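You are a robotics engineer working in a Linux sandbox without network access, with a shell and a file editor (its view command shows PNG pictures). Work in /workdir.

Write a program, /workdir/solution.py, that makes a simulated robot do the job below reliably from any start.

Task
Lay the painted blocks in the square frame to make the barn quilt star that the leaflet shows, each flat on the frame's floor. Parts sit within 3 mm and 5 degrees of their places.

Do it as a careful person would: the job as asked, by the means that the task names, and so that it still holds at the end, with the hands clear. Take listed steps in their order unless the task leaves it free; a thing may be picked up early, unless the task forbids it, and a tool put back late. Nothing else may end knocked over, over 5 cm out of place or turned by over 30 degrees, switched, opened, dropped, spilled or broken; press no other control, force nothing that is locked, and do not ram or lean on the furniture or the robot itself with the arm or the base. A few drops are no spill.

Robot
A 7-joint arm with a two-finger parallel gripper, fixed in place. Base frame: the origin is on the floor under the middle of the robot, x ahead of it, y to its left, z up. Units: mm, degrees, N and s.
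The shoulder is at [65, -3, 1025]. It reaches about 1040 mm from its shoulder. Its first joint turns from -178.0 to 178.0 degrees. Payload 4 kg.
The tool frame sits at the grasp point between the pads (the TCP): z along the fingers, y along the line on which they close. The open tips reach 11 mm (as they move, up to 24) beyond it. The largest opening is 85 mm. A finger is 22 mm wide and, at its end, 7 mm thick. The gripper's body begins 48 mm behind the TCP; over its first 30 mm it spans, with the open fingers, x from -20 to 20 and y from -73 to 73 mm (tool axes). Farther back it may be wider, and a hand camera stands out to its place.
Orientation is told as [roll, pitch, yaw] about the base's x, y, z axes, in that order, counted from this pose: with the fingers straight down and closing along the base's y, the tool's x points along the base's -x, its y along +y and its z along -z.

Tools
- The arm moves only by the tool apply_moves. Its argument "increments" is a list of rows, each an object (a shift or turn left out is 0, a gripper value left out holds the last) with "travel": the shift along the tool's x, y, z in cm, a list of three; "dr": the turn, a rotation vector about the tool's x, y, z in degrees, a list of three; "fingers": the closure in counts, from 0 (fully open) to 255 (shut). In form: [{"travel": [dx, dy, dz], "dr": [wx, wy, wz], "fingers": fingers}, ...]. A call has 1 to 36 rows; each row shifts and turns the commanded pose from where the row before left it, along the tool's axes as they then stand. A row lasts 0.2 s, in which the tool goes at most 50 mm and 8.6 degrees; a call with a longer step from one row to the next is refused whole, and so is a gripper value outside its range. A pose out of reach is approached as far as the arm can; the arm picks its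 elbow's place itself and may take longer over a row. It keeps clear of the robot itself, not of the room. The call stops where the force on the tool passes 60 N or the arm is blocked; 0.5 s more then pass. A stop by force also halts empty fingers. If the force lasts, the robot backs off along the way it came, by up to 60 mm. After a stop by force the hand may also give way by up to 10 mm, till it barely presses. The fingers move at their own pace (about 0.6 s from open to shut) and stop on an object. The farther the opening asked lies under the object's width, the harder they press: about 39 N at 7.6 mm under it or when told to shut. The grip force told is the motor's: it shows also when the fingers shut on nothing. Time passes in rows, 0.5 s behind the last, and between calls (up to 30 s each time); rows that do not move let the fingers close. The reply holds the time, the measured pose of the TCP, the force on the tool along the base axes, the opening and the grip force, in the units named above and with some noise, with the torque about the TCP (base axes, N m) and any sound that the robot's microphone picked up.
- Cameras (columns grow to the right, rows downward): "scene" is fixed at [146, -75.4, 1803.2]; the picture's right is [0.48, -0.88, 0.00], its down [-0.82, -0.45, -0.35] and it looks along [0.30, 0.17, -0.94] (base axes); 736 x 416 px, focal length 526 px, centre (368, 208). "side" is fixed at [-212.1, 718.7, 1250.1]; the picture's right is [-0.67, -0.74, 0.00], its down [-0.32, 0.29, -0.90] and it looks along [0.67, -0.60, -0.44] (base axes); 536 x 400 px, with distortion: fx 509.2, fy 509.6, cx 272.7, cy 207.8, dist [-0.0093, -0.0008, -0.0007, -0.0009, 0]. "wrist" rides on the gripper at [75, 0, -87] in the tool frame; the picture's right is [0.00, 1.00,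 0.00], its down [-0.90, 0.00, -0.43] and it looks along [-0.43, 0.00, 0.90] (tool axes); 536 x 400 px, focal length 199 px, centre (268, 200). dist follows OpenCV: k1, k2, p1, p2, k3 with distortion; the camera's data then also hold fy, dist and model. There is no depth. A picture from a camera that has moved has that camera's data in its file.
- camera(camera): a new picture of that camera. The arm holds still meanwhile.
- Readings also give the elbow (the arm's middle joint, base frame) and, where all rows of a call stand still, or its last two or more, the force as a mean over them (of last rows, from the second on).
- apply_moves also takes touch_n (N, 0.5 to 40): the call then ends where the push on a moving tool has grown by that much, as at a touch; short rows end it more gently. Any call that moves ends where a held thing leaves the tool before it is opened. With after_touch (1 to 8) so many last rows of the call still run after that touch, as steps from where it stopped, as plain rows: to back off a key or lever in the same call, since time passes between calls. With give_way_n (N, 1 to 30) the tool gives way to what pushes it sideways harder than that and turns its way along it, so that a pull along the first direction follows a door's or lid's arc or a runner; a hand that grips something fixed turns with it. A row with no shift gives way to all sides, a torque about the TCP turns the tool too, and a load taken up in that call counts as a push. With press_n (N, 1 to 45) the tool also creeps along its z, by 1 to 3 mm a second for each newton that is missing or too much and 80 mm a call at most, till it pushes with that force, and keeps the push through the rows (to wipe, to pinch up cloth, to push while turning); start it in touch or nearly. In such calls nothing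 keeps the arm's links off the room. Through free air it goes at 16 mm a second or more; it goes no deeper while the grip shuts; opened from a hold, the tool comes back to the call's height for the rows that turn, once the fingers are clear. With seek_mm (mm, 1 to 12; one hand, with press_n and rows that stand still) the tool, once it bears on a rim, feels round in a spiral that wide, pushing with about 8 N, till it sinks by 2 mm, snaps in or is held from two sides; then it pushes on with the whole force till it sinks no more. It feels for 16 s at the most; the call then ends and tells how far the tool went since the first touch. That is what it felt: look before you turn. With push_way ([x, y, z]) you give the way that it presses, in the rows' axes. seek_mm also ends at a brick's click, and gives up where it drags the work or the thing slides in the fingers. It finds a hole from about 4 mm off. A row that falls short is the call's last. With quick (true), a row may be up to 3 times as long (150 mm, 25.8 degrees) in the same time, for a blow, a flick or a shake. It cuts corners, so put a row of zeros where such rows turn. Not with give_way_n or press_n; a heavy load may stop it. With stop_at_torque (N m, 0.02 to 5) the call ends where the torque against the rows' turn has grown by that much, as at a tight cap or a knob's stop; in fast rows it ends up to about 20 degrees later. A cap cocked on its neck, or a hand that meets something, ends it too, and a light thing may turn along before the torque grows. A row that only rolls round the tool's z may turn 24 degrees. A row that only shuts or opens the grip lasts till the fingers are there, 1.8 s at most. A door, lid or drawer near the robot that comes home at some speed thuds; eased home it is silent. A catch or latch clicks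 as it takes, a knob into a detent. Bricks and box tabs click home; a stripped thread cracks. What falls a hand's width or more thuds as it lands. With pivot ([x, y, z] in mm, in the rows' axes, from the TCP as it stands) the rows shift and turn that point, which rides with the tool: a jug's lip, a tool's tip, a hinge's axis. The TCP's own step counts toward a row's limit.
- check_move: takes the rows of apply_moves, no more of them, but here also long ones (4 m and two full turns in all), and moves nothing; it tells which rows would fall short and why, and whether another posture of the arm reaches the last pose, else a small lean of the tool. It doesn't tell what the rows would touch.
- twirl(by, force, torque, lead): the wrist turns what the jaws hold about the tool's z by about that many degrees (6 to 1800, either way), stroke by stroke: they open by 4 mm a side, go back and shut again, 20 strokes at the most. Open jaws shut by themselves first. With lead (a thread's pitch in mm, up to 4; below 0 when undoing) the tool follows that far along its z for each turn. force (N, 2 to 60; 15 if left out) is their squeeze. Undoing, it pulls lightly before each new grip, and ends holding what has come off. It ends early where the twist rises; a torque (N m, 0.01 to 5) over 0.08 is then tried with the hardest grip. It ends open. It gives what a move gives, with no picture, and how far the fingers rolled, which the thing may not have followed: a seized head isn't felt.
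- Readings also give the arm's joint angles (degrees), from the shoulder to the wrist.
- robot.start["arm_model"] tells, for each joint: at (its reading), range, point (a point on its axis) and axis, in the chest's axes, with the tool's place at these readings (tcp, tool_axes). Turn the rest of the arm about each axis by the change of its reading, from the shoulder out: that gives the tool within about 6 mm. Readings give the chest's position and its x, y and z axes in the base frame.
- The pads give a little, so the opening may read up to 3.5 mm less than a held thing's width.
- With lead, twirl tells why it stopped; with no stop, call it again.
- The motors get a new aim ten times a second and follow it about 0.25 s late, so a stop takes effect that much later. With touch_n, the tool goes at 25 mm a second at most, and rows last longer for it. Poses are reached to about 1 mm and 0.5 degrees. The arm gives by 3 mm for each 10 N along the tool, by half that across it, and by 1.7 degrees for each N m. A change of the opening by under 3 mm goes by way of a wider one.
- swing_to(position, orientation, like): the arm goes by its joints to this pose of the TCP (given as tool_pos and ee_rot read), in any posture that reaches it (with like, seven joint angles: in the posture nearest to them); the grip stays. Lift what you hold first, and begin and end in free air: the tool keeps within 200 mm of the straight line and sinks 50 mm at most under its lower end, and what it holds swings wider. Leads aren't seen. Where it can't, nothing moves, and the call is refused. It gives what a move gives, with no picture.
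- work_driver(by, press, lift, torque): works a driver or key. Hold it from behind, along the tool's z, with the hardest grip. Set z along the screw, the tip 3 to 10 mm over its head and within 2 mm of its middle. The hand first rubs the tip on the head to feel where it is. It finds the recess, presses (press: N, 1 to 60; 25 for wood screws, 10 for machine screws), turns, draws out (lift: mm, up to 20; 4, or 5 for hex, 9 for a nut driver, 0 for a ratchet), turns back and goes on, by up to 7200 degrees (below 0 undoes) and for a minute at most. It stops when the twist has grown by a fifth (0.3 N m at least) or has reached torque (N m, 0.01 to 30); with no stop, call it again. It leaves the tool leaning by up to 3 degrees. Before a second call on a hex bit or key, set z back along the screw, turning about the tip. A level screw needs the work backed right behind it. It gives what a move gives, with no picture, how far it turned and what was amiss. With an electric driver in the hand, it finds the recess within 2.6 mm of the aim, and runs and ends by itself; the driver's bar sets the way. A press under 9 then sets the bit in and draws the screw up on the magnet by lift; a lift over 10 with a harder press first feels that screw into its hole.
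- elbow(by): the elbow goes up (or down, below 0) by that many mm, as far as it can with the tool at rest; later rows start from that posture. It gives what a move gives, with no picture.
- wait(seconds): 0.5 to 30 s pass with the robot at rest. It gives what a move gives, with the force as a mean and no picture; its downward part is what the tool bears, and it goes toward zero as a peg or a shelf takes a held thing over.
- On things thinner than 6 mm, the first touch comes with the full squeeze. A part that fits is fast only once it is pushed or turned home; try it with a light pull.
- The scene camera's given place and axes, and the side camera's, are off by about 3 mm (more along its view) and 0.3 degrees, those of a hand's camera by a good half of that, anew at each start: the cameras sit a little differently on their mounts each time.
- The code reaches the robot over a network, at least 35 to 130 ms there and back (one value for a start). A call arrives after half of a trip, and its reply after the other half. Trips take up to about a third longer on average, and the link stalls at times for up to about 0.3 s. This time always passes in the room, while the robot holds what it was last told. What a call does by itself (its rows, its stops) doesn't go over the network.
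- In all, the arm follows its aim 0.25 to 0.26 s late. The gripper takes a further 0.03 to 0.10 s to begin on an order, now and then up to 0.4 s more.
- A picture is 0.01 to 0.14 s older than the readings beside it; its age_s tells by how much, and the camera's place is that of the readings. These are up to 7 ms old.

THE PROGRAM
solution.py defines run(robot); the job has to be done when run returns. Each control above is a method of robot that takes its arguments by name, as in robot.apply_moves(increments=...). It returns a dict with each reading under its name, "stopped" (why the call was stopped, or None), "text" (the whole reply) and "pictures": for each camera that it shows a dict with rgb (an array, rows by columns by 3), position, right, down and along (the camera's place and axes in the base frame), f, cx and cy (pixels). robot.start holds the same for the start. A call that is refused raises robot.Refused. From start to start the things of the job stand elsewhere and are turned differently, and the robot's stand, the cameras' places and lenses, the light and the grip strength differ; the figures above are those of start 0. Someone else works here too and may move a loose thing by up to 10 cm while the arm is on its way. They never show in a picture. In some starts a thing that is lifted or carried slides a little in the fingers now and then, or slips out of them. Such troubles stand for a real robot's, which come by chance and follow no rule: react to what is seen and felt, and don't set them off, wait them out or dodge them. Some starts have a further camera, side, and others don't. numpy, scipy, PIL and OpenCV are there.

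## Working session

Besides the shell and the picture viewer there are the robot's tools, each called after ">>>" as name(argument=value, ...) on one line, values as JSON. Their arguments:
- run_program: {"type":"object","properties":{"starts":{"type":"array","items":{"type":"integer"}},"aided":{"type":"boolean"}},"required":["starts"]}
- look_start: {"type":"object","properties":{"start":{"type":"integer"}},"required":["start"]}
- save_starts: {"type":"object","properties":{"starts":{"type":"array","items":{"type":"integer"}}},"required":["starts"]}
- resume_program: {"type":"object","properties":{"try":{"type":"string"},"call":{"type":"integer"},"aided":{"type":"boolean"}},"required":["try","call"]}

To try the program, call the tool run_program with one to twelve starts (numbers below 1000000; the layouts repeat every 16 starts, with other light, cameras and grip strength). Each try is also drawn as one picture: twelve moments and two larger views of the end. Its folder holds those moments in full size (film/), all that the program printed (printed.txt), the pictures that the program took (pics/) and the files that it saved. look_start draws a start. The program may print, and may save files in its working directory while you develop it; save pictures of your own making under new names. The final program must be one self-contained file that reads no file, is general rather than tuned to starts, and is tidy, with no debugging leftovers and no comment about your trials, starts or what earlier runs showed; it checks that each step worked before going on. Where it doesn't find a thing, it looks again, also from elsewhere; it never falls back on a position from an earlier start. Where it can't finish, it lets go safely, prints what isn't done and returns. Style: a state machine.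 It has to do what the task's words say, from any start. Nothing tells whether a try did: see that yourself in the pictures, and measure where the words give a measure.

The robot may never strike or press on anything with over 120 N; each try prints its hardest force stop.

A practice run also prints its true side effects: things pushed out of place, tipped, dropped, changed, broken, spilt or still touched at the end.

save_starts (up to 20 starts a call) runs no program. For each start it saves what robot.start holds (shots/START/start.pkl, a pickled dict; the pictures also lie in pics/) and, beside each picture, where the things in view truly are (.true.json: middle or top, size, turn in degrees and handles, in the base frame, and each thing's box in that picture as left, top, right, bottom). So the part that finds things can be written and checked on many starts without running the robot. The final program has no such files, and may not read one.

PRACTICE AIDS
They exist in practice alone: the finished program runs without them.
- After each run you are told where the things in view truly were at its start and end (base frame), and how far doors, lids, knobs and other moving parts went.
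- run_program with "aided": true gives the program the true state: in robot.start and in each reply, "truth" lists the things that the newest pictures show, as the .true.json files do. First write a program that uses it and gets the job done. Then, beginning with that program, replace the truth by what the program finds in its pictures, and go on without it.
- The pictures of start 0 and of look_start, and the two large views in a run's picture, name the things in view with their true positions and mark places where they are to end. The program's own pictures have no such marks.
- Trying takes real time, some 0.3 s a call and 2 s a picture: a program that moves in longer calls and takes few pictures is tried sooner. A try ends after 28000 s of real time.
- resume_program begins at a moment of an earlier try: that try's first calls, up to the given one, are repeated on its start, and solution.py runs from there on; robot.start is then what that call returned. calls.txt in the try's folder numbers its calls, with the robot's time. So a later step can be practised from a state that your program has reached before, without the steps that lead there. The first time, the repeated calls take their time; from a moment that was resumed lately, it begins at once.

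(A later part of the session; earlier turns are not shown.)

View /workdir/v/leaf.png

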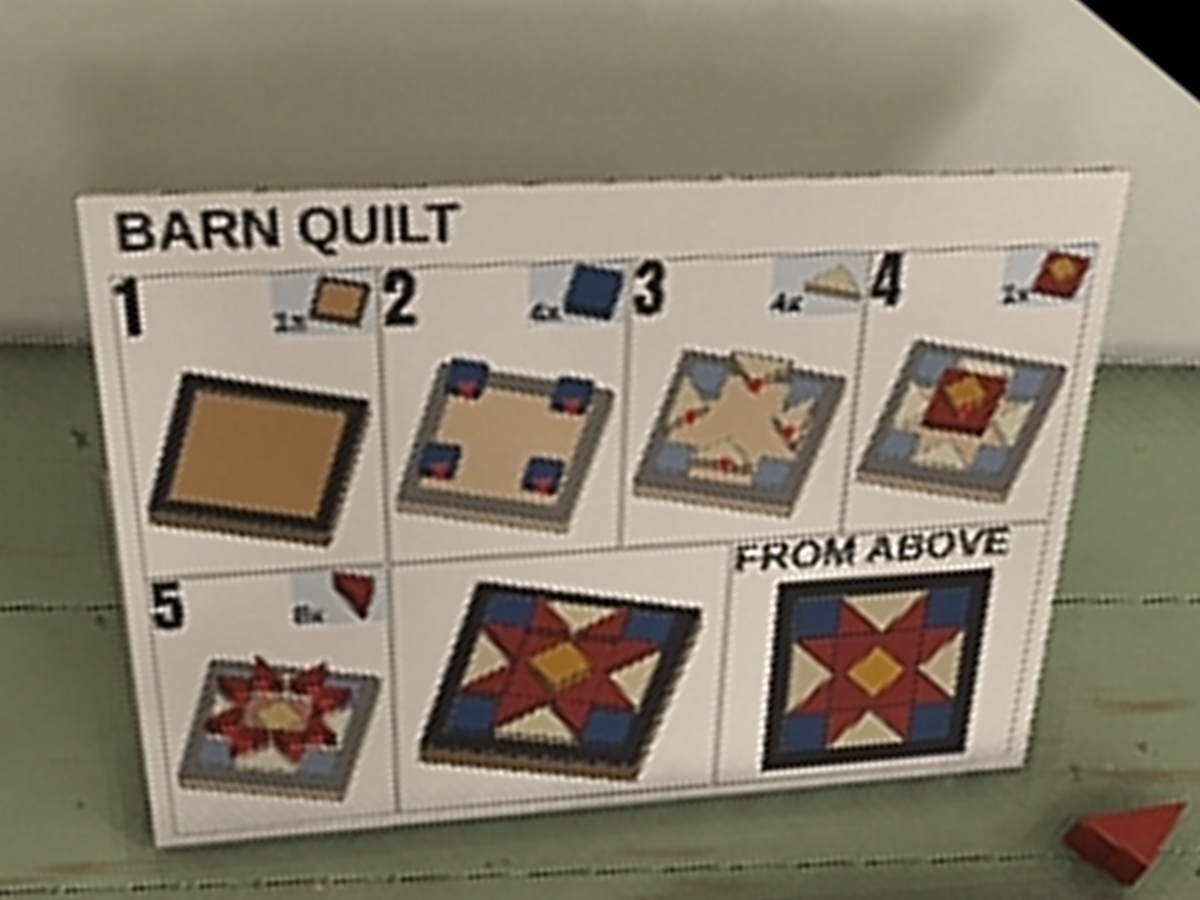

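View /workdir/v/wr.png

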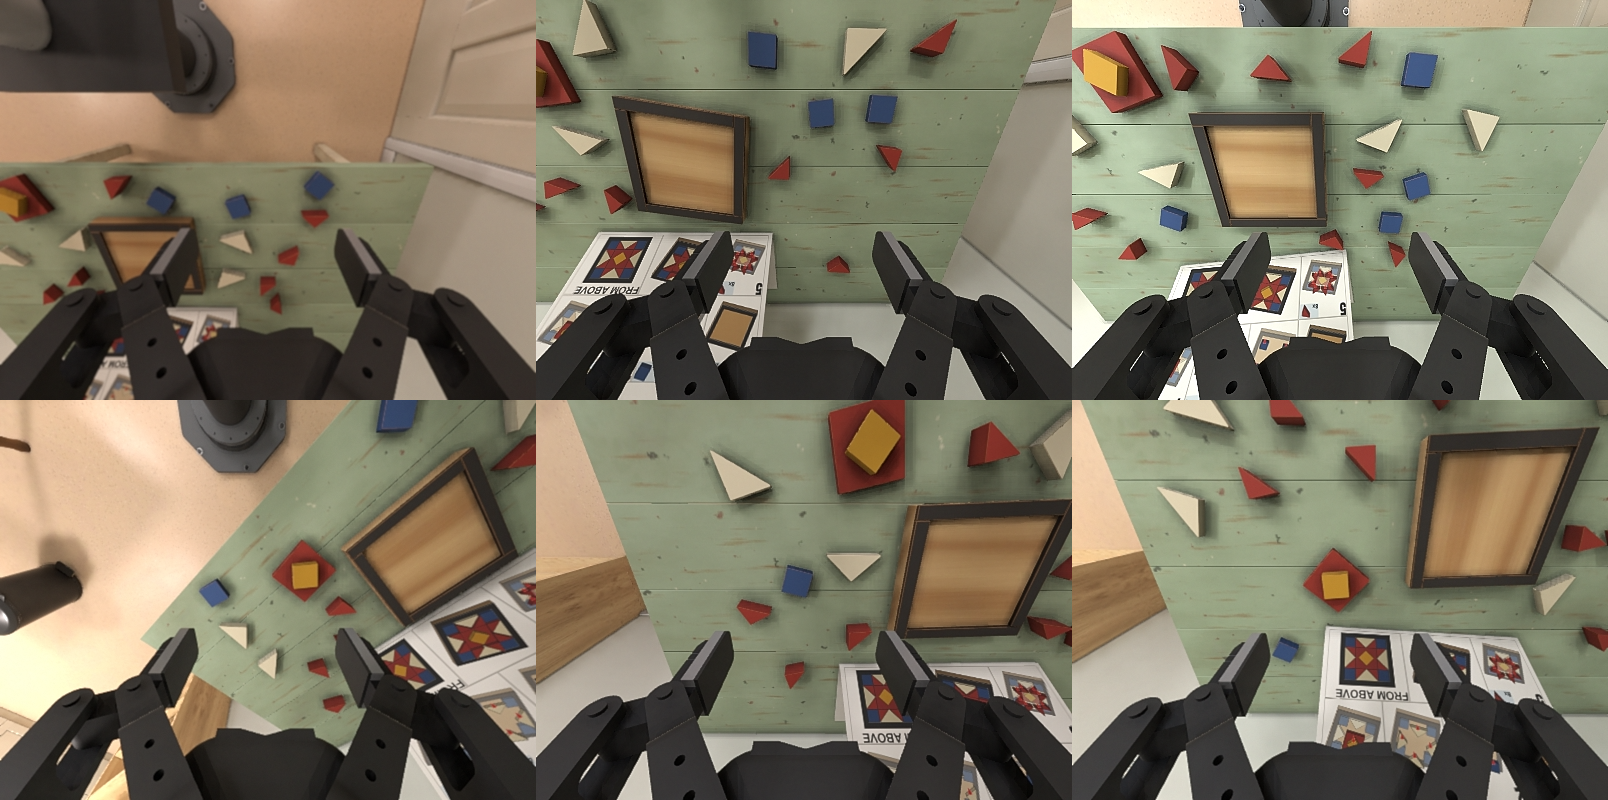

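```bash
cd /workdir; python3 -c "
import pickle,numpy as np
for s in range(16):
    d=pickle.load(open(f'shots/{s}/start.pkl','rb'))
    m=d['arm_model']
    print(s,d['tool_pos'],d['joint angles'],d['chest position'],np.round(d['chest axes'][0],2),m['point'][0], np.round(d['pictures']['side']['position']))
"
```

```text
0 [258.9, 379.7, 1050.3] [62.0, 16.8, -0.3, 85.6, 0.1, 77.6, 117.8] [0.0, -0.1, 1024.9] [1. 0. 0.] [60.0, 0.0, -128.4] [-212.  719. 1250.]
1 [487.8, 239.9, 1059.3] [15.2, 27.0, -23.7, 71.1, 10.6, 84.0, 142.3] [0.1, 0.0, 1024.8] [ 1. -0.  0.] [60.0, 0.0, -128.4] [  24. -827. 1318.]
2 [432.6, 187.7, 1042.1] [-1.0, 19.7, -38.6, 87.9, 12.5, 76.8, 141.2] [0.1, -0.1, 1024.7] [ 1. -0.  0.] [60.0, 0.0, -128.4] [-209. -664. 1118.]
3 [435.2, 147.6, 1041.8] [-20.3, 24.0, -60.8, 90.0, 21.2, 78.6, 137.4] [0.1, -0.3, 1025.0] [1. 0. 0.] [60.0, 0.0, -128.4] [  566. -1125.  1554.]
4 [456.5, -58.3, 1063.9] [118.9, -44.2, 79.6, 90.3, 43.8, 97.0, 143.3] [-0.1, -0.0, 1025.0] [ 1. -0.  0.] [60.0, 0.0, -128.4] [ 138. -838. 1108.]
5 [513.6, -178.8, 986.3] [4.3, 30.5, 42.2, 83.5, -20.8, 73.9, -140.3] [-0.1, 0.0, 1024.9] [ 1. -0.  0.] [60.0, 0.0, -128.4] [-113.  894. 1169.]
6 [501.4, -210.0, 1002.1] [-3.0, 28.8, 36.5, 81.2, -17.2, 75.6, -139.7] [-0.1, 0.0, 1024.9] [ 1. -0.  0.] [60.0, 0.0, -128.4] [  -55. -1114.  1374.]
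7 [498.7, -215.6, 1020.6] [-3.8, 28.1, 36.8, 78.7, -16.8, 78.6, -139.4] [-0.0, -0.0, 1024.9] [ 1. -0.  0.] [60.0, 0.0, -128.4] [-158. -734. 1262.]
8 [78.1, 368.1, 1074.2] [87.0, 8.1, 0.0, 92.5, 0.0, 79.4, 93.0] [-0.0, 0.1, 1024.8] [1. 0. 0.] [60.0, 0.0, -128.4] [ 666. -499. 1132.]
9 [357.0, 289.8, 1057.7] [41.2, 14.9, -3.8, 86.9, 1.0, 78.2, 134.8] [-0.1, -0.1, 1024.7] [1. 0. 0.] [60.0, 0.0, -128.4] [  39. -724. 1199.]
10 [470.6, 156.7, 1006.4] [-10.8, 27.0, -47.9, 88.5, 20.5, 73.6, 140.2] [0.0, 0.0, 1024.8] [1. 0. 0.] [60.0, 0.0, -128.4] [-629.  401. 1304.]
11 [403.9, 219.7, 1080.9] [7.0, 16.4, -34.6, 83.8, 9.3, 82.7, 138.3] [-0.0, 0.1, 1024.8] [ 1. -0.  0.] [60.0, 0.0, -128.4] [-109. -768. 1321.]
12 [482.2, 251.1, 1001.2] [17.2, 28.6, -21.9, 79.2, 10.7, 74.2, 140.5] [0.1, -0.1, 1024.8] [ 1. -0.  0.] [60.0, 0.0, -128.4] [  -42. -1129.  1272.]
13 [77.6, 368.1, 1087.0] [87.1, 7.8, 0.0, 90.4, 0.0, 81.7, 93.0] [0.0, 0.1, 1024.6] [1. 0. 0.] [60.0, 0.0, -128.4] [ 701. -944. 1242.]
14 [454.3, 69.1, 1057.5] [-34.0, 24.2, -64.6, 88.2, 22.0, 81.5, 148.0] [0.1, -0.1, 1024.8] [ 1. -0.  0.] [60.0, 0.0, -128.4] [-226.  789. 1286.]
15 [204.9, 411.7, 1081.5] [69.9, 17.2, -0.7, 79.4, 0.2, 83.4, 109.4] [-0.2, -0.4, 1024.7] [1. 0. 0.] [60.0, 0.0, -128.4] [-496.  364. 1293.]
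```

>>> look_start(start=2)

```text
clock: 0.0
tool_pos: [432.6, 187.7, 1042.1]
ee_rot: [0.0, 0.0, -0.1]
contact_force: [-0.3, -0.2, 0.2]
wrist_torque: [0.01, 0.02, -0.02]
opening: 85.2
gripper_force: 0.1
joint angles: [-1.0, 19.7, -38.6, 87.9, 12.5, 76.8, 141.2]
elbow: [196.5, -9.5, 1422.7]
chest position: [0.1, -0.1, 1024.7]
chest axes: [[1.0, -0.0004, 0.0], [0.0004, 1.0, 0.0], [0.0, 0.0, 1.0]]
pictures: runs/002_start2/pics/000_scene.png, runs/002_start2/pics/000_wrist.png, runs/002_start2/pics/000_side.png
```

```bash
cd /workdir; mkdir -p dev; cat > dev/lib.py <<'EOF'
import numpy as np, pickle, time
from scipy.spatial.transform import Rotation as Rot
R0=np.diag([-1.,1,-1])
def Rof(e): return Rot.from_euler('xyz',e,degrees=True).as_matrix()@R0
def wrap(a,p=360.): return (a+p/2)%p-p/2
class Arm:
    def __init__(s,robot):
        s.r=robot; s.last=robot.start; s.log=[]
    def rec(s,tag,o):
        s.last=o; s.log.append((tag,dict(o)))
        print(tag,o['clock'],o['tool_pos'],o['ee_rot'],o['contact_force'],o['opening'],o['gripper_force'],o['joint angles'],o['stopped'],list(o.get('pictures',{})))
        return o
    def phi(s,p,yaw): return wrap(180+yaw-np.degrees(np.arctan2(p[1],p[0]-60)))
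    def go(s,p,yaw,fingers=None,tag='go',step=40,still=1,**kw):
        p0=np.array(s.last['tool_pos'],float); Ra=Rof(s.last['ee_rot']); p=np.array(p,float)
        y0=s.last['ee_rot'][2]
        az0=np.degrees(np.arctan2(p0[1],p0[0]-60)); az1=np.degrees(np.arctan2(p[1],p[0]-60))
        f0=s.phi(p0,y0); j7=s.last['joint angles'][6]; f0=j7+wrap(f0-j7)
        dy=s.phi(p,yaw)-f0+az1-az0
        n=int(max(1,np.ceil(np.linalg.norm(p-p0)/step),np.ceil(abs(dy)/8)))
        e0=np.array(s.last['ee_rot'],float)
        rows=[];pa=p0
        for i in range(1,n+1):
            t=i/n; pb=p0+(p-p0)*t; Rb=Rof([e0[0]*(1-t),e0[1]*(1-t),y0+dy*t])
            row=dict(travel=(Ra.T@(pb-pa)/10).tolist(),dr=Rot.from_matrix(Ra.T@Rb).as_rotvec(degrees=True).tolist())
            if fingers is not None: row['fingers']=fingers
            rows.append(row); pa,Ra=pb,Rb
        rows+=[{'travel':[0,0,0]}]*still
        while rows:
            t=time.time()
            o=s.r.apply_moves(increments=rows[:36],**kw); rows=rows[36:]
            print('   want',np.round(p,1),round(yaw,1),'real',round(time.time()-t,2))
            s.rec(tag,o)
            if o['stopped']: break
        return o
    def cam(s,c='wrist',tag='cam'):
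        t=time.time(); o=s.r.camera(camera=c); print('   real',round(time.time()-t,2))
        return s.rec(tag,o)
    def grip(s,n,tag='grip'):
        return s.rec(tag,s.r.apply_moves(increments=[{'fingers':n}]))
    def save(s,name='log.pkl'):
        pickle.dump(s.log,open(name,'wb'))
EOF
cat dev/lib.py > solution.py; cat >> solution.py <<'EOF'
def run(robot):
    a=Arm(robot)
    fr=[t for t in robot.start['truth'] if 'frame' in t['name']][0]
    print(robot.start['truth'][0])
    c=np.array(fr['centre'][:2],float)
    o=a.go([*c,950],-90)
    print(o['text']); print(o.keys())
    o=a.cam(); print(o['text']); print(o.keys())
    a.cam('side')
    for yaw in (-90,-135,180,135,90,45):
        a.go([*c,860],yaw); a.cam()
    a.go([*c,860],90)
    for n in (0,60,100,120,140,160,180,200,255):
        a.grip(n)
        a.go([*c,800],90)
        o=a.go([*c,760],90,step=2,touch_n=3,tag='floor%d'%n,still=0)
        if n==0: print(o['text'])
        a.rec('wait',robot.wait(seconds=0.5))
        a.cam()
        a.go([*c,800],90)
    a.go([c[0]-100,c[1],815],90)
    a.go([c[0]-100,c[1],770],90,step=2,touch_n=3,tag='rim',still=0)
    a.rec('wait',robot.wait(seconds=0.5))
    a.cam('side')
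    a.go([c[0]-100,c[1],815],90)
    a.go([c[0]-160,c[1]-120,815],90)
    a.go([c[0]-160,c[1]-120,775],90)
    a.go([c[0]-160,c[1]-120,750],90,step=2,touch_n=3,tag='table',still=0)
    a.rec('wait',robot.wait(seconds=0.5))
    a.go([c[0]-160,c[1]-120,860],90)
    a.save()
EOF
```

```text
(no output)
```

>>> run_program(starts=[0], aided=true)

```text
start 0: the program crashed; ended at 3 s after 2 calls; force stops 0; side effects: none; picture: runs/003_start0/film.png
truly, at the start (base frame, mm): square quilt frame middle [528.0, 100.0, 757.0], turned -90.0 degrees; blue square block middle [360.0, -274.0, 749.0], turned 125.0 degrees; large cream triangle middle [524.0, -270.0, 749.0], turned 81.0 degrees; small red triangle middle [661.0, -210.0, 755.0], turned -26.0 degrees; small red triangle middle [597.0, -111.0, 755.0], turned -40.0 degrees; blue square block middle [372.0, 150.0, 749.0], turned 142.0 degrees; large cream triangle middle [485.0, -72.0, 749.0], turned -57.0 degrees; small red triangle middle [675.0, -102.0, 755.0], turned -79.0 degrees; small red triangle middle [330.0, 68.0, 755.0], turned 137.0 degrees; blue square block middle [337.0, 488.0, 749.0], turned 54.0 degrees; large cream triangle middle [593.0, 275.0, 749.0], turned 116.0 degrees; small red triangle middle [616.0, 372.0, 755.0], turned 136.0 degrees; small red triangle middle [527.0, 438.0, 755.0], turned -57.0 degrees; blue square block middle [387.0, 316.0, 749.0], turned -71.0 degrees; large cream triangle middle [473.0, 314.0, 749.0], turned 62.0 degrees; small red triangle middle [697.0, 402.0, 755.0], turned -171.0 degrees
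truly, at the end (base frame, mm): square quilt frame middle [528.0, 100.0, 757.0], turned -90.0 degrees; blue square block middle [360.0, -274.0, 749.0], turned 125.0 degrees; large cream triangle middle [524.0, -270.0, 749.0], turned 81.0 degrees; small red triangle middle [661.0, -210.0, 755.0], turned -26.0 degrees; small red triangle middle [597.0, -111.0, 755.0], turned -40.0 degrees; blue square block middle [372.0, 150.0, 749.0], turned 142.0 degrees; large cream triangle middle [485.0, -72.0, 749.0], turned -57.0 degrees; small red triangle middle [675.0, -102.0, 755.0], turned -79.0 degrees; small red triangle middle [330.0, 68.0, 755.0], turned 137.0 degrees; blue square block middle [337.0, 488.0, 749.0], turned 54.0 degrees; large cream triangle middle [593.0, 275.0, 749.0], turned 116.0 degrees; small red triangle middle [616.0, 372.0, 755.0], turned 136.0 degrees; small red triangle middle [527.0, 438.0, 755.0], turned -57.0 degrees; blue square block middle [387.0, 316.0, 749.0], turned -71.0 degrees; large cream triangle middle [473.0, 314.0, 749.0], turned 62.0 degrees; small red triangle middle [697.0, 402.0, 755.0], turned -171.0 degrees
{'name': 'square quilt frame', 'centre': [528.0, 100.0, 757.0], 'size': [221.0, 221.0, 34.0], 'yaw': -90.0, 'tilt': 0, 'foot_top_z': [740.0, 774.0]}
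   want [528. 100. 950.] -90 real 1.93
go 3.3 [528.8, 99.9, 949.5] [0.1, 0.2, -89.9] [0.3, 0.6, -0.2] 85.0 0.1 [28.4, 28.8, 25.6, 89.0, -13.5, 65.2, 90.2] None []
clock: 3.3
tool_pos: [528.8, 99.9, 949.5]
ee_rot: [0.1, 0.2, -89.9]
contact_force: [0.3, 0.6, -0.2]
wrist_torque: [-0.01, 0.02, -0.01]
opening: 85.0
gripper_force: 0.1
joint angles: [28.4, 28.8, 25.6, 89.0, -13.5, 65.2, 90.2]
elbow: [244.0, 94.5, 1393.0]
joints allow a turn about the tool's z of: [310.0, -150.0]
chest position: [0.0, -0.1, 1024.9]
chest axes: [[1.0, 0.0, 0.0], [0.0, 1.0, 0.0], [0.0, 0.0, 1.0]]
dict_keys(['stopped', 'text', 'clock', 'tool_pos', 'ee_rot', 'contact_force', 'wrist_torque', 'opening', 'gripper_force', 'joint angles', 'elbow', "joints allow a turn about the tool's z of", 'chest position', 'chest axes', 'truth', 'pictures'])
   real 0.97
Traceback (most recent call last):
  File "solution.py", line 50, in run
    o=a.cam(); print(o['text']); print(o.keys())
  File "solution.py", line 38, in cam
    return s.rec(tag,o)
           ~~~~~^^^^^^^
  File "solution.py", line 11, in rec
    print(tag,o['clock'],o['tool_pos'],o['ee_rot'],o['contact_force'],o['opening'],o['gripper_force'],o['joint angles'],o['stopped'],list(o.get('pictures',{})))
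              ~^^^^^^^^^
KeyError: 'clock'
```

```bash
cd /workdir; python3 - <<'EOF'
s=open('dev/lib.py').read()
s=s.replace("""        return s.rec(tag,o)
    def grip""","""        s.log.append((tag,dict(s.last,**{k:v for k,v in o.items() if k in('pictures','truth')}))); return o
    def grip""")
open('dev/lib.py','w').write(s)
t=open('solution.py').read()
open('solution.py','w').write(s+t[t.index('def run(robot)'):])
EOF
```

```text
(no output)
```

>>> run_program(starts=[0], aided=true)

```text
start 0: the program ran to its end; ended at 88 s after 80 calls; force stops 0; side effects: none; picture: runs/004_start0/film.png
truly, at the start (base frame, mm): square quilt frame middle [528.0, 100.0, 757.0], turned -90.0 degrees; blue square block middle [360.0, -274.0, 749.0], turned 125.0 degrees; large cream triangle middle [524.0, -270.0, 749.0], turned 81.0 degrees; small red triangle middle [661.0, -210.0, 755.0], turned -26.0 degrees; small red triangle middle [597.0, -111.0, 755.0], turned -40.0 degrees; blue square block middle [372.0, 150.0, 749.0], turned 142.0 degrees; large cream triangle middle [485.0, -72.0, 749.0], turned -57.0 degrees; small red triangle middle [675.0, -102.0, 755.0], turned -79.0 degrees; small red triangle middle [330.0, 68.0, 755.0], turned 137.0 degrees; blue square block middle [337.0, 488.0, 749.0], turned 54.0 degrees; large cream triangle middle [593.0, 275.0, 749.0], turned 116.0 degrees; small red triangle middle [616.0, 372.0, 755.0], turned 136.0 degrees; small red triangle middle [527.0, 438.0, 755.0], turned -57.0 degrees; blue square block middle [387.0, 316.0, 749.0], turned -71.0 degrees; large cream triangle middle [473.0, 314.0, 749.0], turned 62.0 degrees; small red triangle middle [697.0, 402.0, 755.0],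 turned -171.0 degrees
truly, at the end (base frame, mm): square quilt frame middle [581.0, 94.0, 757.0], turned -90.0 degrees; blue square block middle [360.0, -274.0, 749.0], turned 125.0 degrees; large cream triangle middle [524.0, -270.0, 749.0], turned 81.0 degrees; small red triangle middle [661.0, -210.0, 755.0], turned -26.0 degrees; small red triangle middle [597.0, -111.0, 755.0], turned -40.0 degrees; blue square block middle [372.0, 150.0, 749.0], turned 142.0 degrees; large cream triangle middle [485.0, -72.0, 749.0], turned -57.0 degrees; small red triangle middle [675.0, -102.0, 755.0], turned -79.0 degrees; small red triangle middle [330.0, 68.0, 755.0], turned 137.0 degrees; blue square block middle [337.0, 488.0, 749.0], turned 54.0 degrees; large cream triangle middle [593.0, 275.0, 749.0], turned 116.0 degrees; small red triangle middle [616.0, 372.0, 755.0], turned 136.0 degrees; small red triangle middle [527.0, 438.0, 755.0], turned -57.0 degrees; blue square block middle [387.0, 316.0, 749.0], turned -71.0 degrees; large cream triangle middle [473.0, 314.0, 749.0], turned 62.0 degrees; small red triangle middle [697.0, 402.0, 755.0], turned -171.0 degrees
grip 67.4 [528.1, 99.1, 799.9] [0.1, -0.1, 89.7] [-0.1, 0.7, -0.3] 0.3 28.3 [47.5, 54.5, 61.9, 100.1, -55.0, 61.5, -56.0] None []
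   want [528. 100. 800.] 90 real 0.96
go 68.4 [527.5, 100.2, 799.9] [0.0, -0.1, 90.3] [-0.1, -0.2, 0.0] 0.3 29.3 [47.6, 54.4, 61.8, 100.2, -54.9, 61.4, -55.6] None []
   want [528. 100. 760.] 90 real 1.85
floor255 70.2 [527.2, 100.1, 790.8] [0.1, -0.1, 90.2] [0.0, 0.0, -0.1] 0.3 28.7 [47.3, 55.1, 61.0, 100.5, -55.7, 60.4, -55.2] stopped in row 6: the force on the tool changed by as much as was asked; the commanded pose now lies on the row's line, as far along as the tool got []
wait 71.3 [527.3, 100.2, 790.8] [0.0, -0.1, 90.2] [0.2, 0.3, 0.0] 0.3 29.1 [47.3, 55.1, 61.0, 100.5, -55.7, 60.4, -55.1] None []
   real 1.24
   want [528. 100. 800.] 90 real 1.06
go 72.3 [528.6, 100.5, 799.7] [0.1, -0.1, 89.7] [0.5, 0.8, 0.5] 0.3 29.1 [47.5, 54.5, 61.6, 99.8, -54.7, 61.4, -56.5] None []
   want [428. 100. 815.] 90 real 1.27
go 73.7 [426.6, 99.6, 815.1] [-0.1, 0.3, 90.3] [-0.3, 0.7, 0.0] 0.3 29.5 [58.1, 45.4, 65.8, 118.9, -53.8, 53.2, -51.4] None []
   want [428. 100. 770.] 90 real 4.48
rim 78.9 [429.3, 99.5, 769.6] [-0.4, 0.1, 89.8] [0.4, -0.4, -0.1] 0.3 29.0 [53.9, 49.8, 59.1, 120.4, -61.7, 48.0, -46.1] None []
wait 80.0 [429.3, 99.7, 769.7] [-0.4, 0.0, 89.8] [1.0, -0.6, -0.1] 0.3 28.9 [53.9, 49.8, 59.2, 120.4, -61.7, 48.0, -46.1] None []
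   real 1.71
   want [428. 100. 815.] 90 real 1.16
go 81.2 [427.8, 99.7, 816.0] [0.3, -0.1, 90.3] [0.0, 0.7, -0.2] 0.3 29.2 [57.5, 45.4, 65.5, 118.4, -53.5, 53.9, -51.4] None []
   want [368. -20. 815.] 90 real 1.55
go 82.8 [369.7, -19.8, 814.7] [-0.1, -0.1, 89.8] [0.0, -0.1, -0.3] 0.3 28.6 [42.1, 38.7, 66.3, 131.5, -54.1, 45.1, -27.5] None []
   want [368. -20. 775.] 90 real 0.94
go 83.8 [366.7, -19.0, 775.6] [0.0, 0.0, 89.9] [0.3, -0.1, 1.0] 0.3 29.3 [36.7, 42.9, 58.2, 133.7, -64.0, 40.1, -19.6] None []
   want [368. -20. 750.] 90 real 1.71
table 85.7 [367.0, -20.3, 763.7] [0.0, 0.0, 89.8] [0.2, 0.2, -0.6] 0.3 28.8 [34.8, 44.4, 55.8, 134.0, -67.3, 38.8, -16.7] stopped in row 7: the force on the tool changed by as much as was asked; the commanded pose now lies on the row's line, as far along as the tool got []
wait 86.8 [367.1, -20.3, 763.7] [0.0, 0.0, 89.8] [0.6, -0.3, 0.5] 0.3 29.1 [34.8, 44.4, 55.8, 134.0, -67.4, 38.8, -16.7] None []
   want [368. -20. 860.] 90 real 1.35
go 88.2 [368.8, -20.6, 860.5] [-0.1, 0.0, 90.3] [0.1, -0.5, -0.5] 0.3 28.6 [48.6, 33.1, 74.5, 128.6, -43.2, 50.3, -35.8] None []
```

```bash
cd /workdir; ls runs/004_start0 runs/004_start0/pics | head -30; grep -v want runs/004_start0/printed.txt | grep -v real | cut -c1-170 | sed -n 1,75p; cat runs/004_start0/calls.txt | head -8
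```

```text
runs/004_start0:
calls.txt
film
film.png
log.pkl
pics
printed.txt
solution.py

runs/004_start0/pics:
000_scene.json
000_scene.png
000_side.json
000_side.png
000_wrist.json
000_wrist.png
002_wrist.json
002_wrist.png
003_side.json
003_side.png
005_wrist.json
005_wrist.png
008_wrist.json
008_wrist.png
010_wrist.json
010_wrist.png
012_wrist.json
012_wrist.png
015_wrist.json
015_wrist.png
{'name': 'square quilt frame', 'centre': [528.0, 100.0, 757.0], 'size': [221.0, 221.0, 34.0], 'yaw': -90.0, 'tilt': 0, 'foot_top_z': [740.0, 774.0]}
go 3.2 [528.7, 99.5, 949.0] [0.1, 0.0, -90.0] [0.1, 0.8, -0.2] 85.0 0.1 [28.5, 28.9, 25.6, 88.9, -13.3, 65.1, 89.9] None []
clock: 3.2
tool_pos: [528.7, 99.5, 949.0]
ee_rot: [0.1, 0.0, -90.0]
contact_force: [0.1, 0.8, -0.2]
wrist_torque: [-0.03, 0.0, -0.01]
opening: 85.0
gripper_force: 0.1
joint angles: [28.5, 28.9, 25.6, 88.9, -13.3, 65.1, 89.9]
elbow: [244.0, 95.5, 1393.0]
joints allow a turn about the tool's z of: [310.0, -150.0]
chest position: [0.0, -0.1, 1024.9]
chest axes: [[1.0, -0.0001, 0.0], [0.0001, 1.0, 0.0], [0.0, 0.0, 1.0]]
dict_keys(['stopped', 'text', 'clock', 'tool_pos', 'ee_rot', 'contact_force', 'wrist_torque', 'opening', 'gripper_force', 'joint angles', 'elbow', "joints allow a turn ab
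taken
dict_keys(['stopped', 'text', 'taken', 'truth', 'pictures'])
go 4.7 [525.8, 101.9, 859.2] [0.1, -0.1, -90.0] [-0.6, -0.9, -0.6] 85.0 0.1 [27.6, 35.4, 23.6, 96.8, -17.2, 51.3, 93.0] None []
go 6.7 [530.0, 98.6, 861.7] [-0.2, -0.1, -135.2] [-0.3, 1.1, 0.0] 85.0 0.1 [34.6, 38.0, 36.3, 95.9, -26.5, 55.1, 56.3] None []
go 8.8 [527.6, 100.4, 859.7] [-0.2, 0.1, -180.0] [-0.1, 0.4, 0.1] 85.0 0.0 [41.2, 40.9, 47.4, 97.2, -35.0, 57.7, 18.7] None []
go 10.8 [528.5, 99.8, 859.1] [0.0, -0.1, 135.2] [-0.4, -0.1, -0.5] 85.0 0.1 [46.3, 45.5, 58.3, 97.0, -43.0, 62.9, -19.4] None []
go 12.9 [527.4, 101.2, 859.6] [-0.2, 0.3, 90.0] [-0.2, -0.6, 0.8] 85.0 0.1 [51.1, 50.9, 69.2, 97.4, -50.7, 68.9, -58.7] None []
go 14.9 [528.2, 99.0, 860.6] [0.1, 0.0, 45.2] [1.4, 0.3, -0.3] 85.0 0.1 [52.7, 56.0, 77.0, 97.2, -56.6, 75.3, -98.7] None []
go 17.0 [527.8, 100.7, 860.0] [0.2, 0.0, 89.8] [0.1, 0.1, 0.9] 85.0 0.0 [50.7, 51.0, 69.1, 97.0, -50.8, 69.5, -58.7] None []
grip 17.8 [527.7, 100.6, 859.9] [0.2, 0.1, 89.7] [-0.2, -0.9, 0.0] 85.0 0.2 [50.7, 51.1, 69.2, 97.0, -50.8, 69.5, -58.8] None []
go 18.9 [528.0, 99.6, 799.8] [0.0, -0.2, 90.2] [-0.3, -0.3, -0.2] 85.0 0.1 [48.2, 55.5, 63.6, 100.2, -56.4, 62.7, -54.5] None []
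floor0 21.6 [528.4, 99.4, 784.7] [0.1, -0.1, 90.2] [0.2, -0.2, 0.7] 85.0 0.6 [47.9, 57.3, 63.1, 100.6, -58.4, 61.9, -53.3] stopped in row 10: the force on the tool change
clock: 21.6
tool_pos: [528.4, 99.4, 784.7]
ee_rot: [0.1, -0.1, 90.2]
contact_force: [0.2, -0.2, 0.7]
wrist_torque: [-0.01, -0.01, 0.03]
opening: 85.0
gripper_force: 0.6
joint angles: [47.9, 57.3, 63.1, 100.6, -58.4, 61.9, -53.3]
elbow: [305.5, 256.6, 1248.5]
joints allow a turn about the tool's z of: [130.0, -330.0]
chest position: [0.0, -0.1, 1024.9]
chest axes: [[1.0, 0.0, 0.0], [0.0, 1.0, 0.0], [0.0, 0.0, 1.0]]
stopped in row 10: the force on the tool changed by as much as was asked; the commanded pose now lies on the row's line, as far along as the tool got
wait 22.6 [528.6, 99.7, 784.9] [0.0, -0.2, 90.2] [0.4, -0.2, 0.0] 85.0 0.2 [47.9, 57.2, 63.1, 100.6, -58.5, 61.8, -53.2] None []
go 23.7 [526.2, 99.5, 800.4] [-0.2, 0.3, 89.7] [-0.9, 0.2, 0.4] 85.0 0.1 [49.1, 55.7, 64.6, 100.7, -56.7, 62.7, -54.9] None []
grip 24.6 [526.3, 99.5, 800.4] [-0.2, 0.3, 89.7] [-0.4, 0.5, -0.5] 65.5 0.1 [49.1, 55.7, 64.6, 100.6, -56.7, 62.7, -54.9] None []
go 25.6 [529.0, 100.6, 799.2] [0.0, -0.1, 90.2] [-0.3, 0.3, 0.6] 65.5 0.1 [48.5, 55.9, 64.1, 100.0, -56.7, 63.2, -54.6] None []
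floor60 27.5 [528.8, 100.6, 791.2] [0.1, -0.1, 90.2] [0.1, 0.2, 0.8] 65.5 0.2 [48.1, 56.5, 63.3, 100.2, -57.4, 62.3, -54.2] stopped in row 7: the force on the tool change
wait 28.6 [528.8, 100.9, 791.2] [0.0, -0.1, 90.2] [0.6, -0.3, 1.6] 65.5 0.1 [48.1, 56.5, 63.3, 100.2, -57.5, 62.3, -54.1] None []
go 29.6 [527.4, 99.9, 799.5] [0.1, -0.1, 89.7] [0.2, -0.2, 0.9] 65.5 0.0 [48.4, 55.7, 63.9, 100.2, -56.6, 62.9, -55.0] None []
grip 30.6 [527.4, 99.9, 799.5] [0.1, -0.1, 89.7] [0.2, -0.2, -0.6] 51.8 0.1 [48.4, 55.7, 63.9, 100.2, -56.6, 63.0, -55.0] None []
go 31.6 [528.7, 100.4, 800.6] [0.1, -0.1, 90.2] [0.1, -0.7, 0.0] 52.4 0.0 [48.4, 55.6, 63.9, 99.9, -56.4, 63.0, -54.7] None []
floor100 34.0 [529.1, 99.3, 787.7] [0.1, -0.1, 90.2] [-0.9, 0.5, 0.9] 51.9 0.0 [47.7, 56.7, 62.7, 100.3, -57.6, 61.7, -53.9] stopped in row 9: the force on the tool chang
wait 35.1 [529.2, 99.3, 787.7] [0.1, -0.1, 90.2] [0.2, 0.0, 0.2] 51.9 0.1 [47.7, 56.7, 62.7, 100.3, -57.6, 61.7, -53.9] None []
go 36.1 [527.4, 98.7, 800.8] [-0.1, 0.2, 89.8] [0.2, 0.1, -0.7] 52.3 0.1 [48.5, 55.3, 63.8, 100.4, -56.1, 62.4, -55.1] None []
grip 37.1 [527.4, 98.7, 800.7] [-0.1, 0.2, 89.8] [-0.5, 0.4, -0.5] 45.4 0.0 [48.5, 55.3, 63.8, 100.4, -56.1, 62.4, -55.1] None []
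go 38.1 [528.2, 101.5, 799.6] [-0.1, 0.2, 89.8] [0.7, -0.5, 0.3] 45.4 0.0 [48.7, 55.5, 63.7, 100.2, -56.2, 62.4, -55.5] None []
floor120 40.1 [528.4, 100.3, 788.7] [0.0, -0.1, 90.1] [-0.4, 0.4, 1.0] 45.4 0.0 [47.8, 56.3, 62.4, 100.4, -57.2, 61.4, -54.4] stopped in row 7: the force on the tool chan
wait 41.2 [528.5, 100.4, 788.7] [0.0, -0.1, 90.1] [0.1, 0.4, -0.3] 45.4 0.1 [47.8, 56.3, 62.4, 100.4, -57.2, 61.4, -54.4] None []
go 42.3 [527.2, 101.4, 800.3] [0.0, -0.1, 90.1] [0.0, 0.3, -0.2] 45.4 0.1 [48.4, 55.1, 63.2, 100.3, -55.9, 62.3, -55.2] None []
grip 43.2 [527.2, 101.3, 800.2] [0.0, -0.1, 90.1] [-1.1, -0.1, -0.3] 37.9 0.2 [48.3, 55.1, 63.2, 100.2, -55.9, 62.3, -55.2] None []
go 44.2 [528.5, 99.3, 800.2] [0.0, -0.1, 90.1] [-0.1, 0.3, -0.9] 38.2 0.1 [48.0, 55.1, 63.1, 100.1, -55.9, 62.3, -55.0] None []
floor140 46.3 [528.5, 99.3, 789.7] [0.0, -0.1, 90.1] [-0.7, -1.1, 0.7] 38.2 0.1 [47.6, 56.0, 62.1, 100.4, -56.8, 61.2, -54.5] stopped in row 7: the force on the tool chan
wait 47.3 [528.6, 99.4, 789.7] [0.0, -0.1, 90.1] [1.0, 0.1, 0.6] 38.2 0.0 [47.6, 56.0, 62.1, 100.4, -56.8, 61.2, -54.5] None []
go 48.4 [528.0, 100.7, 800.4] [-0.2, 0.4, 90.1] [-0.1, -0.7, -0.5] 38.2 0.0 [48.5, 55.0, 63.1, 100.2, -55.5, 61.8, -55.7] None []
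grip 49.4 [528.0, 100.7, 800.3] [-0.2, 0.4, 90.1] [-0.3, 0.7, -0.2] 32.1 0.0 [48.5, 55.0, 63.1, 100.2, -55.5, 61.8, -55.7] None []
go 50.4 [527.6, 100.5, 799.4] [0.1, -0.1, 89.6] [0.1, -0.4, 1.1] 32.1 0.1 [48.0, 55.1, 62.8, 100.1, -55.7, 62.1, -55.8] None []
floor160 52.4 [527.8, 99.4, 790.3] [0.1, -0.1, 89.6] [-0.7, 0.3, 0.5] 32.0 0.0 [47.5, 55.8, 61.9, 100.5, -56.5, 61.1, -55.2] stopped in row 7: the force on the tool chang
wait 53.4 [527.9, 99.4, 790.3] [0.1, -0.1, 89.6] [0.0, -0.8, 0.7] 32.0 0.0 [47.5, 55.8, 61.9, 100.5, -56.5, 61.1, -55.2] None []
go 54.5 [528.5, 99.7, 800.8] [0.1, -0.1, 90.1] [-0.1, -0.1, 0.1] 32.6 0.1 [47.8, 54.8, 62.5, 100.0, -55.3, 62.0, -55.5] None []
grip 55.5 [528.5, 99.7, 800.6] [0.1, -0.1, 90.1] [-0.1, 1.1, 0.1] 25.2 0.1 [47.8, 54.8, 62.5, 100.0, -55.3, 62.0, -55.6] None []
go 56.4 [527.8, 100.6, 799.5] [0.1, -0.1, 90.1] [0.0, -0.1, 0.6] 25.2 0.1 [47.9, 54.8, 62.4, 100.1, -55.4, 61.9, -55.6] None []
floor180 58.3 [527.5, 100.7, 790.9] [0.1, -0.1, 90.1] [-0.6, 0.1, -0.1] 25.2 0.0 [47.5, 55.5, 61.6, 100.5, -56.2, 60.8, -55.1] stopped in row 6: the force on the tool cha
wait 59.4 [527.5, 100.7, 790.9] [0.1, -0.1, 90.1] [-0.8, -0.6, -0.4] 25.2 0.0 [47.5, 55.5, 61.6, 100.5, -56.2, 60.8, -55.1] None []
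go 60.4 [528.5, 99.9, 799.7] [-0.2, 0.4, 90.1] [0.4, -1.3, 0.4] 25.2 0.1 [48.1, 54.8, 62.4, 100.2, -55.1, 61.3, -55.9] None []
grip 61.4 [528.5, 99.8, 799.7] [-0.2, 0.4, 90.1] [0.1, -0.1, 0.4] 18.4 0.1 [48.1, 54.8, 62.4, 100.2, -55.1, 61.3, -55.9] None []
go 62.4 [528.1, 100.2, 799.5] [0.0, -0.1, 90.1] [0.1, 0.1, 0.6] 18.4 0.1 [47.7, 54.7, 62.1, 100.1, -55.2, 61.6, -55.7] None []
floor200 64.3 [528.1, 100.1, 791.4] [0.1, -0.1, 90.1] [-0.5, 0.6, 0.9] 18.4 0.0 [47.4, 55.3, 61.3, 100.4, -55.9, 60.7, -55.2] stopped in row 7: the force on the tool chan
1 3.2 s apply_moves
2 3.2 s camera
3 3.3 s camera
4 4.7 s apply_moves
5 4.8 s camera
6 6.7 s apply_moves
7 6.8 s camera
8 8.8 s apply_moves
```

View /workdir/runs/004_start0/film.png

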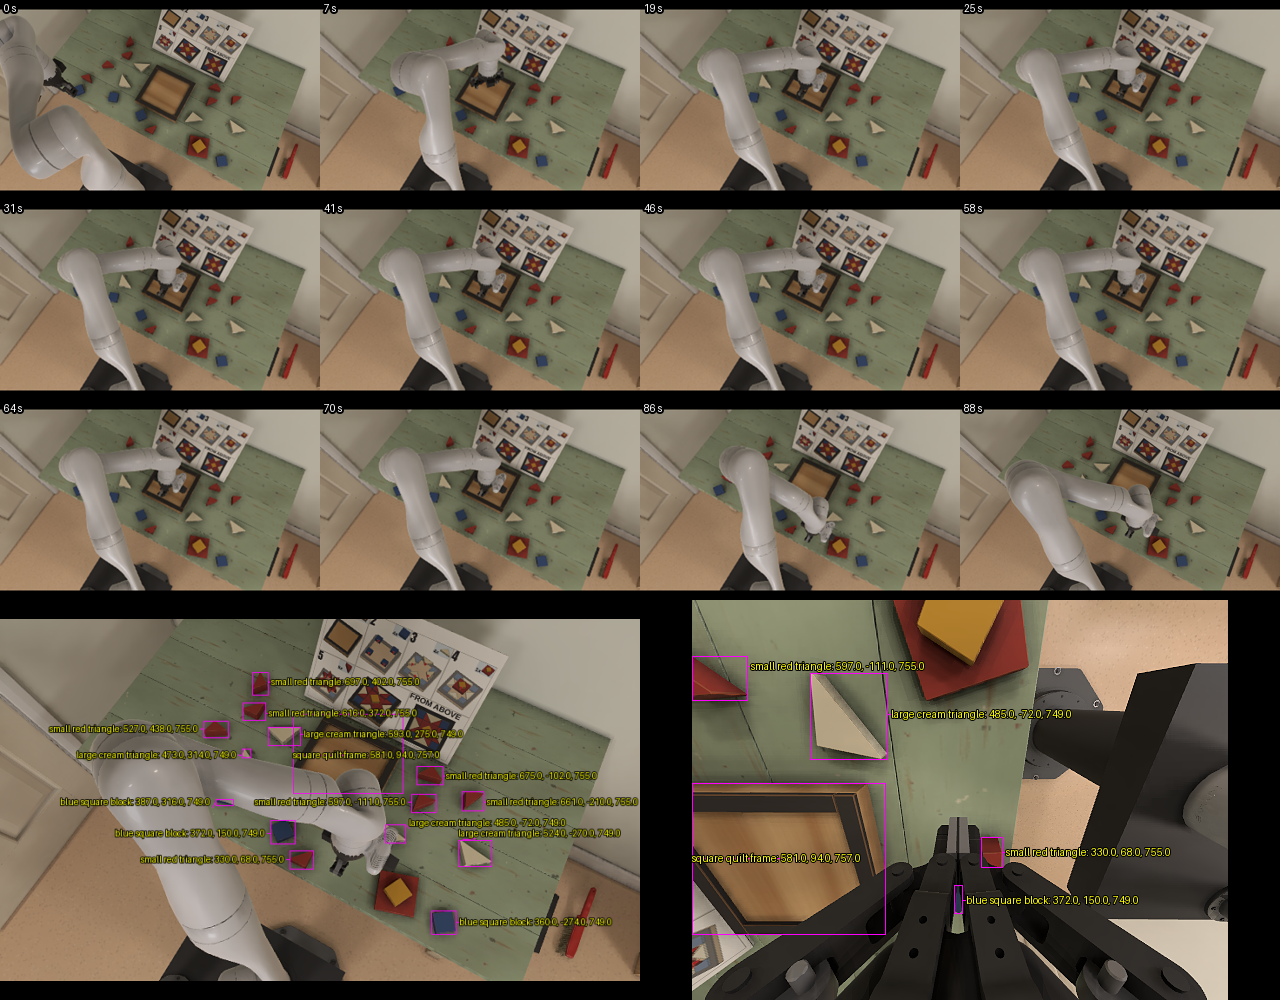

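```bash
cd /workdir; ls runs/004_start0/pics | grep png | tr '\n' ' '; python3 -c "
import cv2,numpy as np
P='runs/004_start0/pics/'
import glob
f=sorted(glob.glob(P+'*wrist.png'))
ims=[cv2.imread(x) for x in [f[1],f[2],f[4],f[6],f[11],sorted(glob.glob(P+'*side.png'))[-1]]]
cv2.imwrite('v/a.png',np.vstack([np.hstack(ims[:3]),np.hstack(ims[3:])]))
cv2.imwrite('v/b.png',cv2.resize(cv2.imread(f[2]),None,fx=2.5,fy=2.5,interpolation=cv2.INTER_CUBIC))
"
```

```text
000_scene.png 000_side.png 000_wrist.png 002_wrist.png 003_side.png 005_wrist.png 008_wrist.png 010_wrist.png 012_wrist.png 015_wrist.png 017_wrist.png 024_wrist.png 031_wrist.png 038_wrist.png 046_wrist.png 053_wrist.png 060_wrist.png 067_wrist.png 074_wrist.png 081_wrist.png 087_side.png 
```

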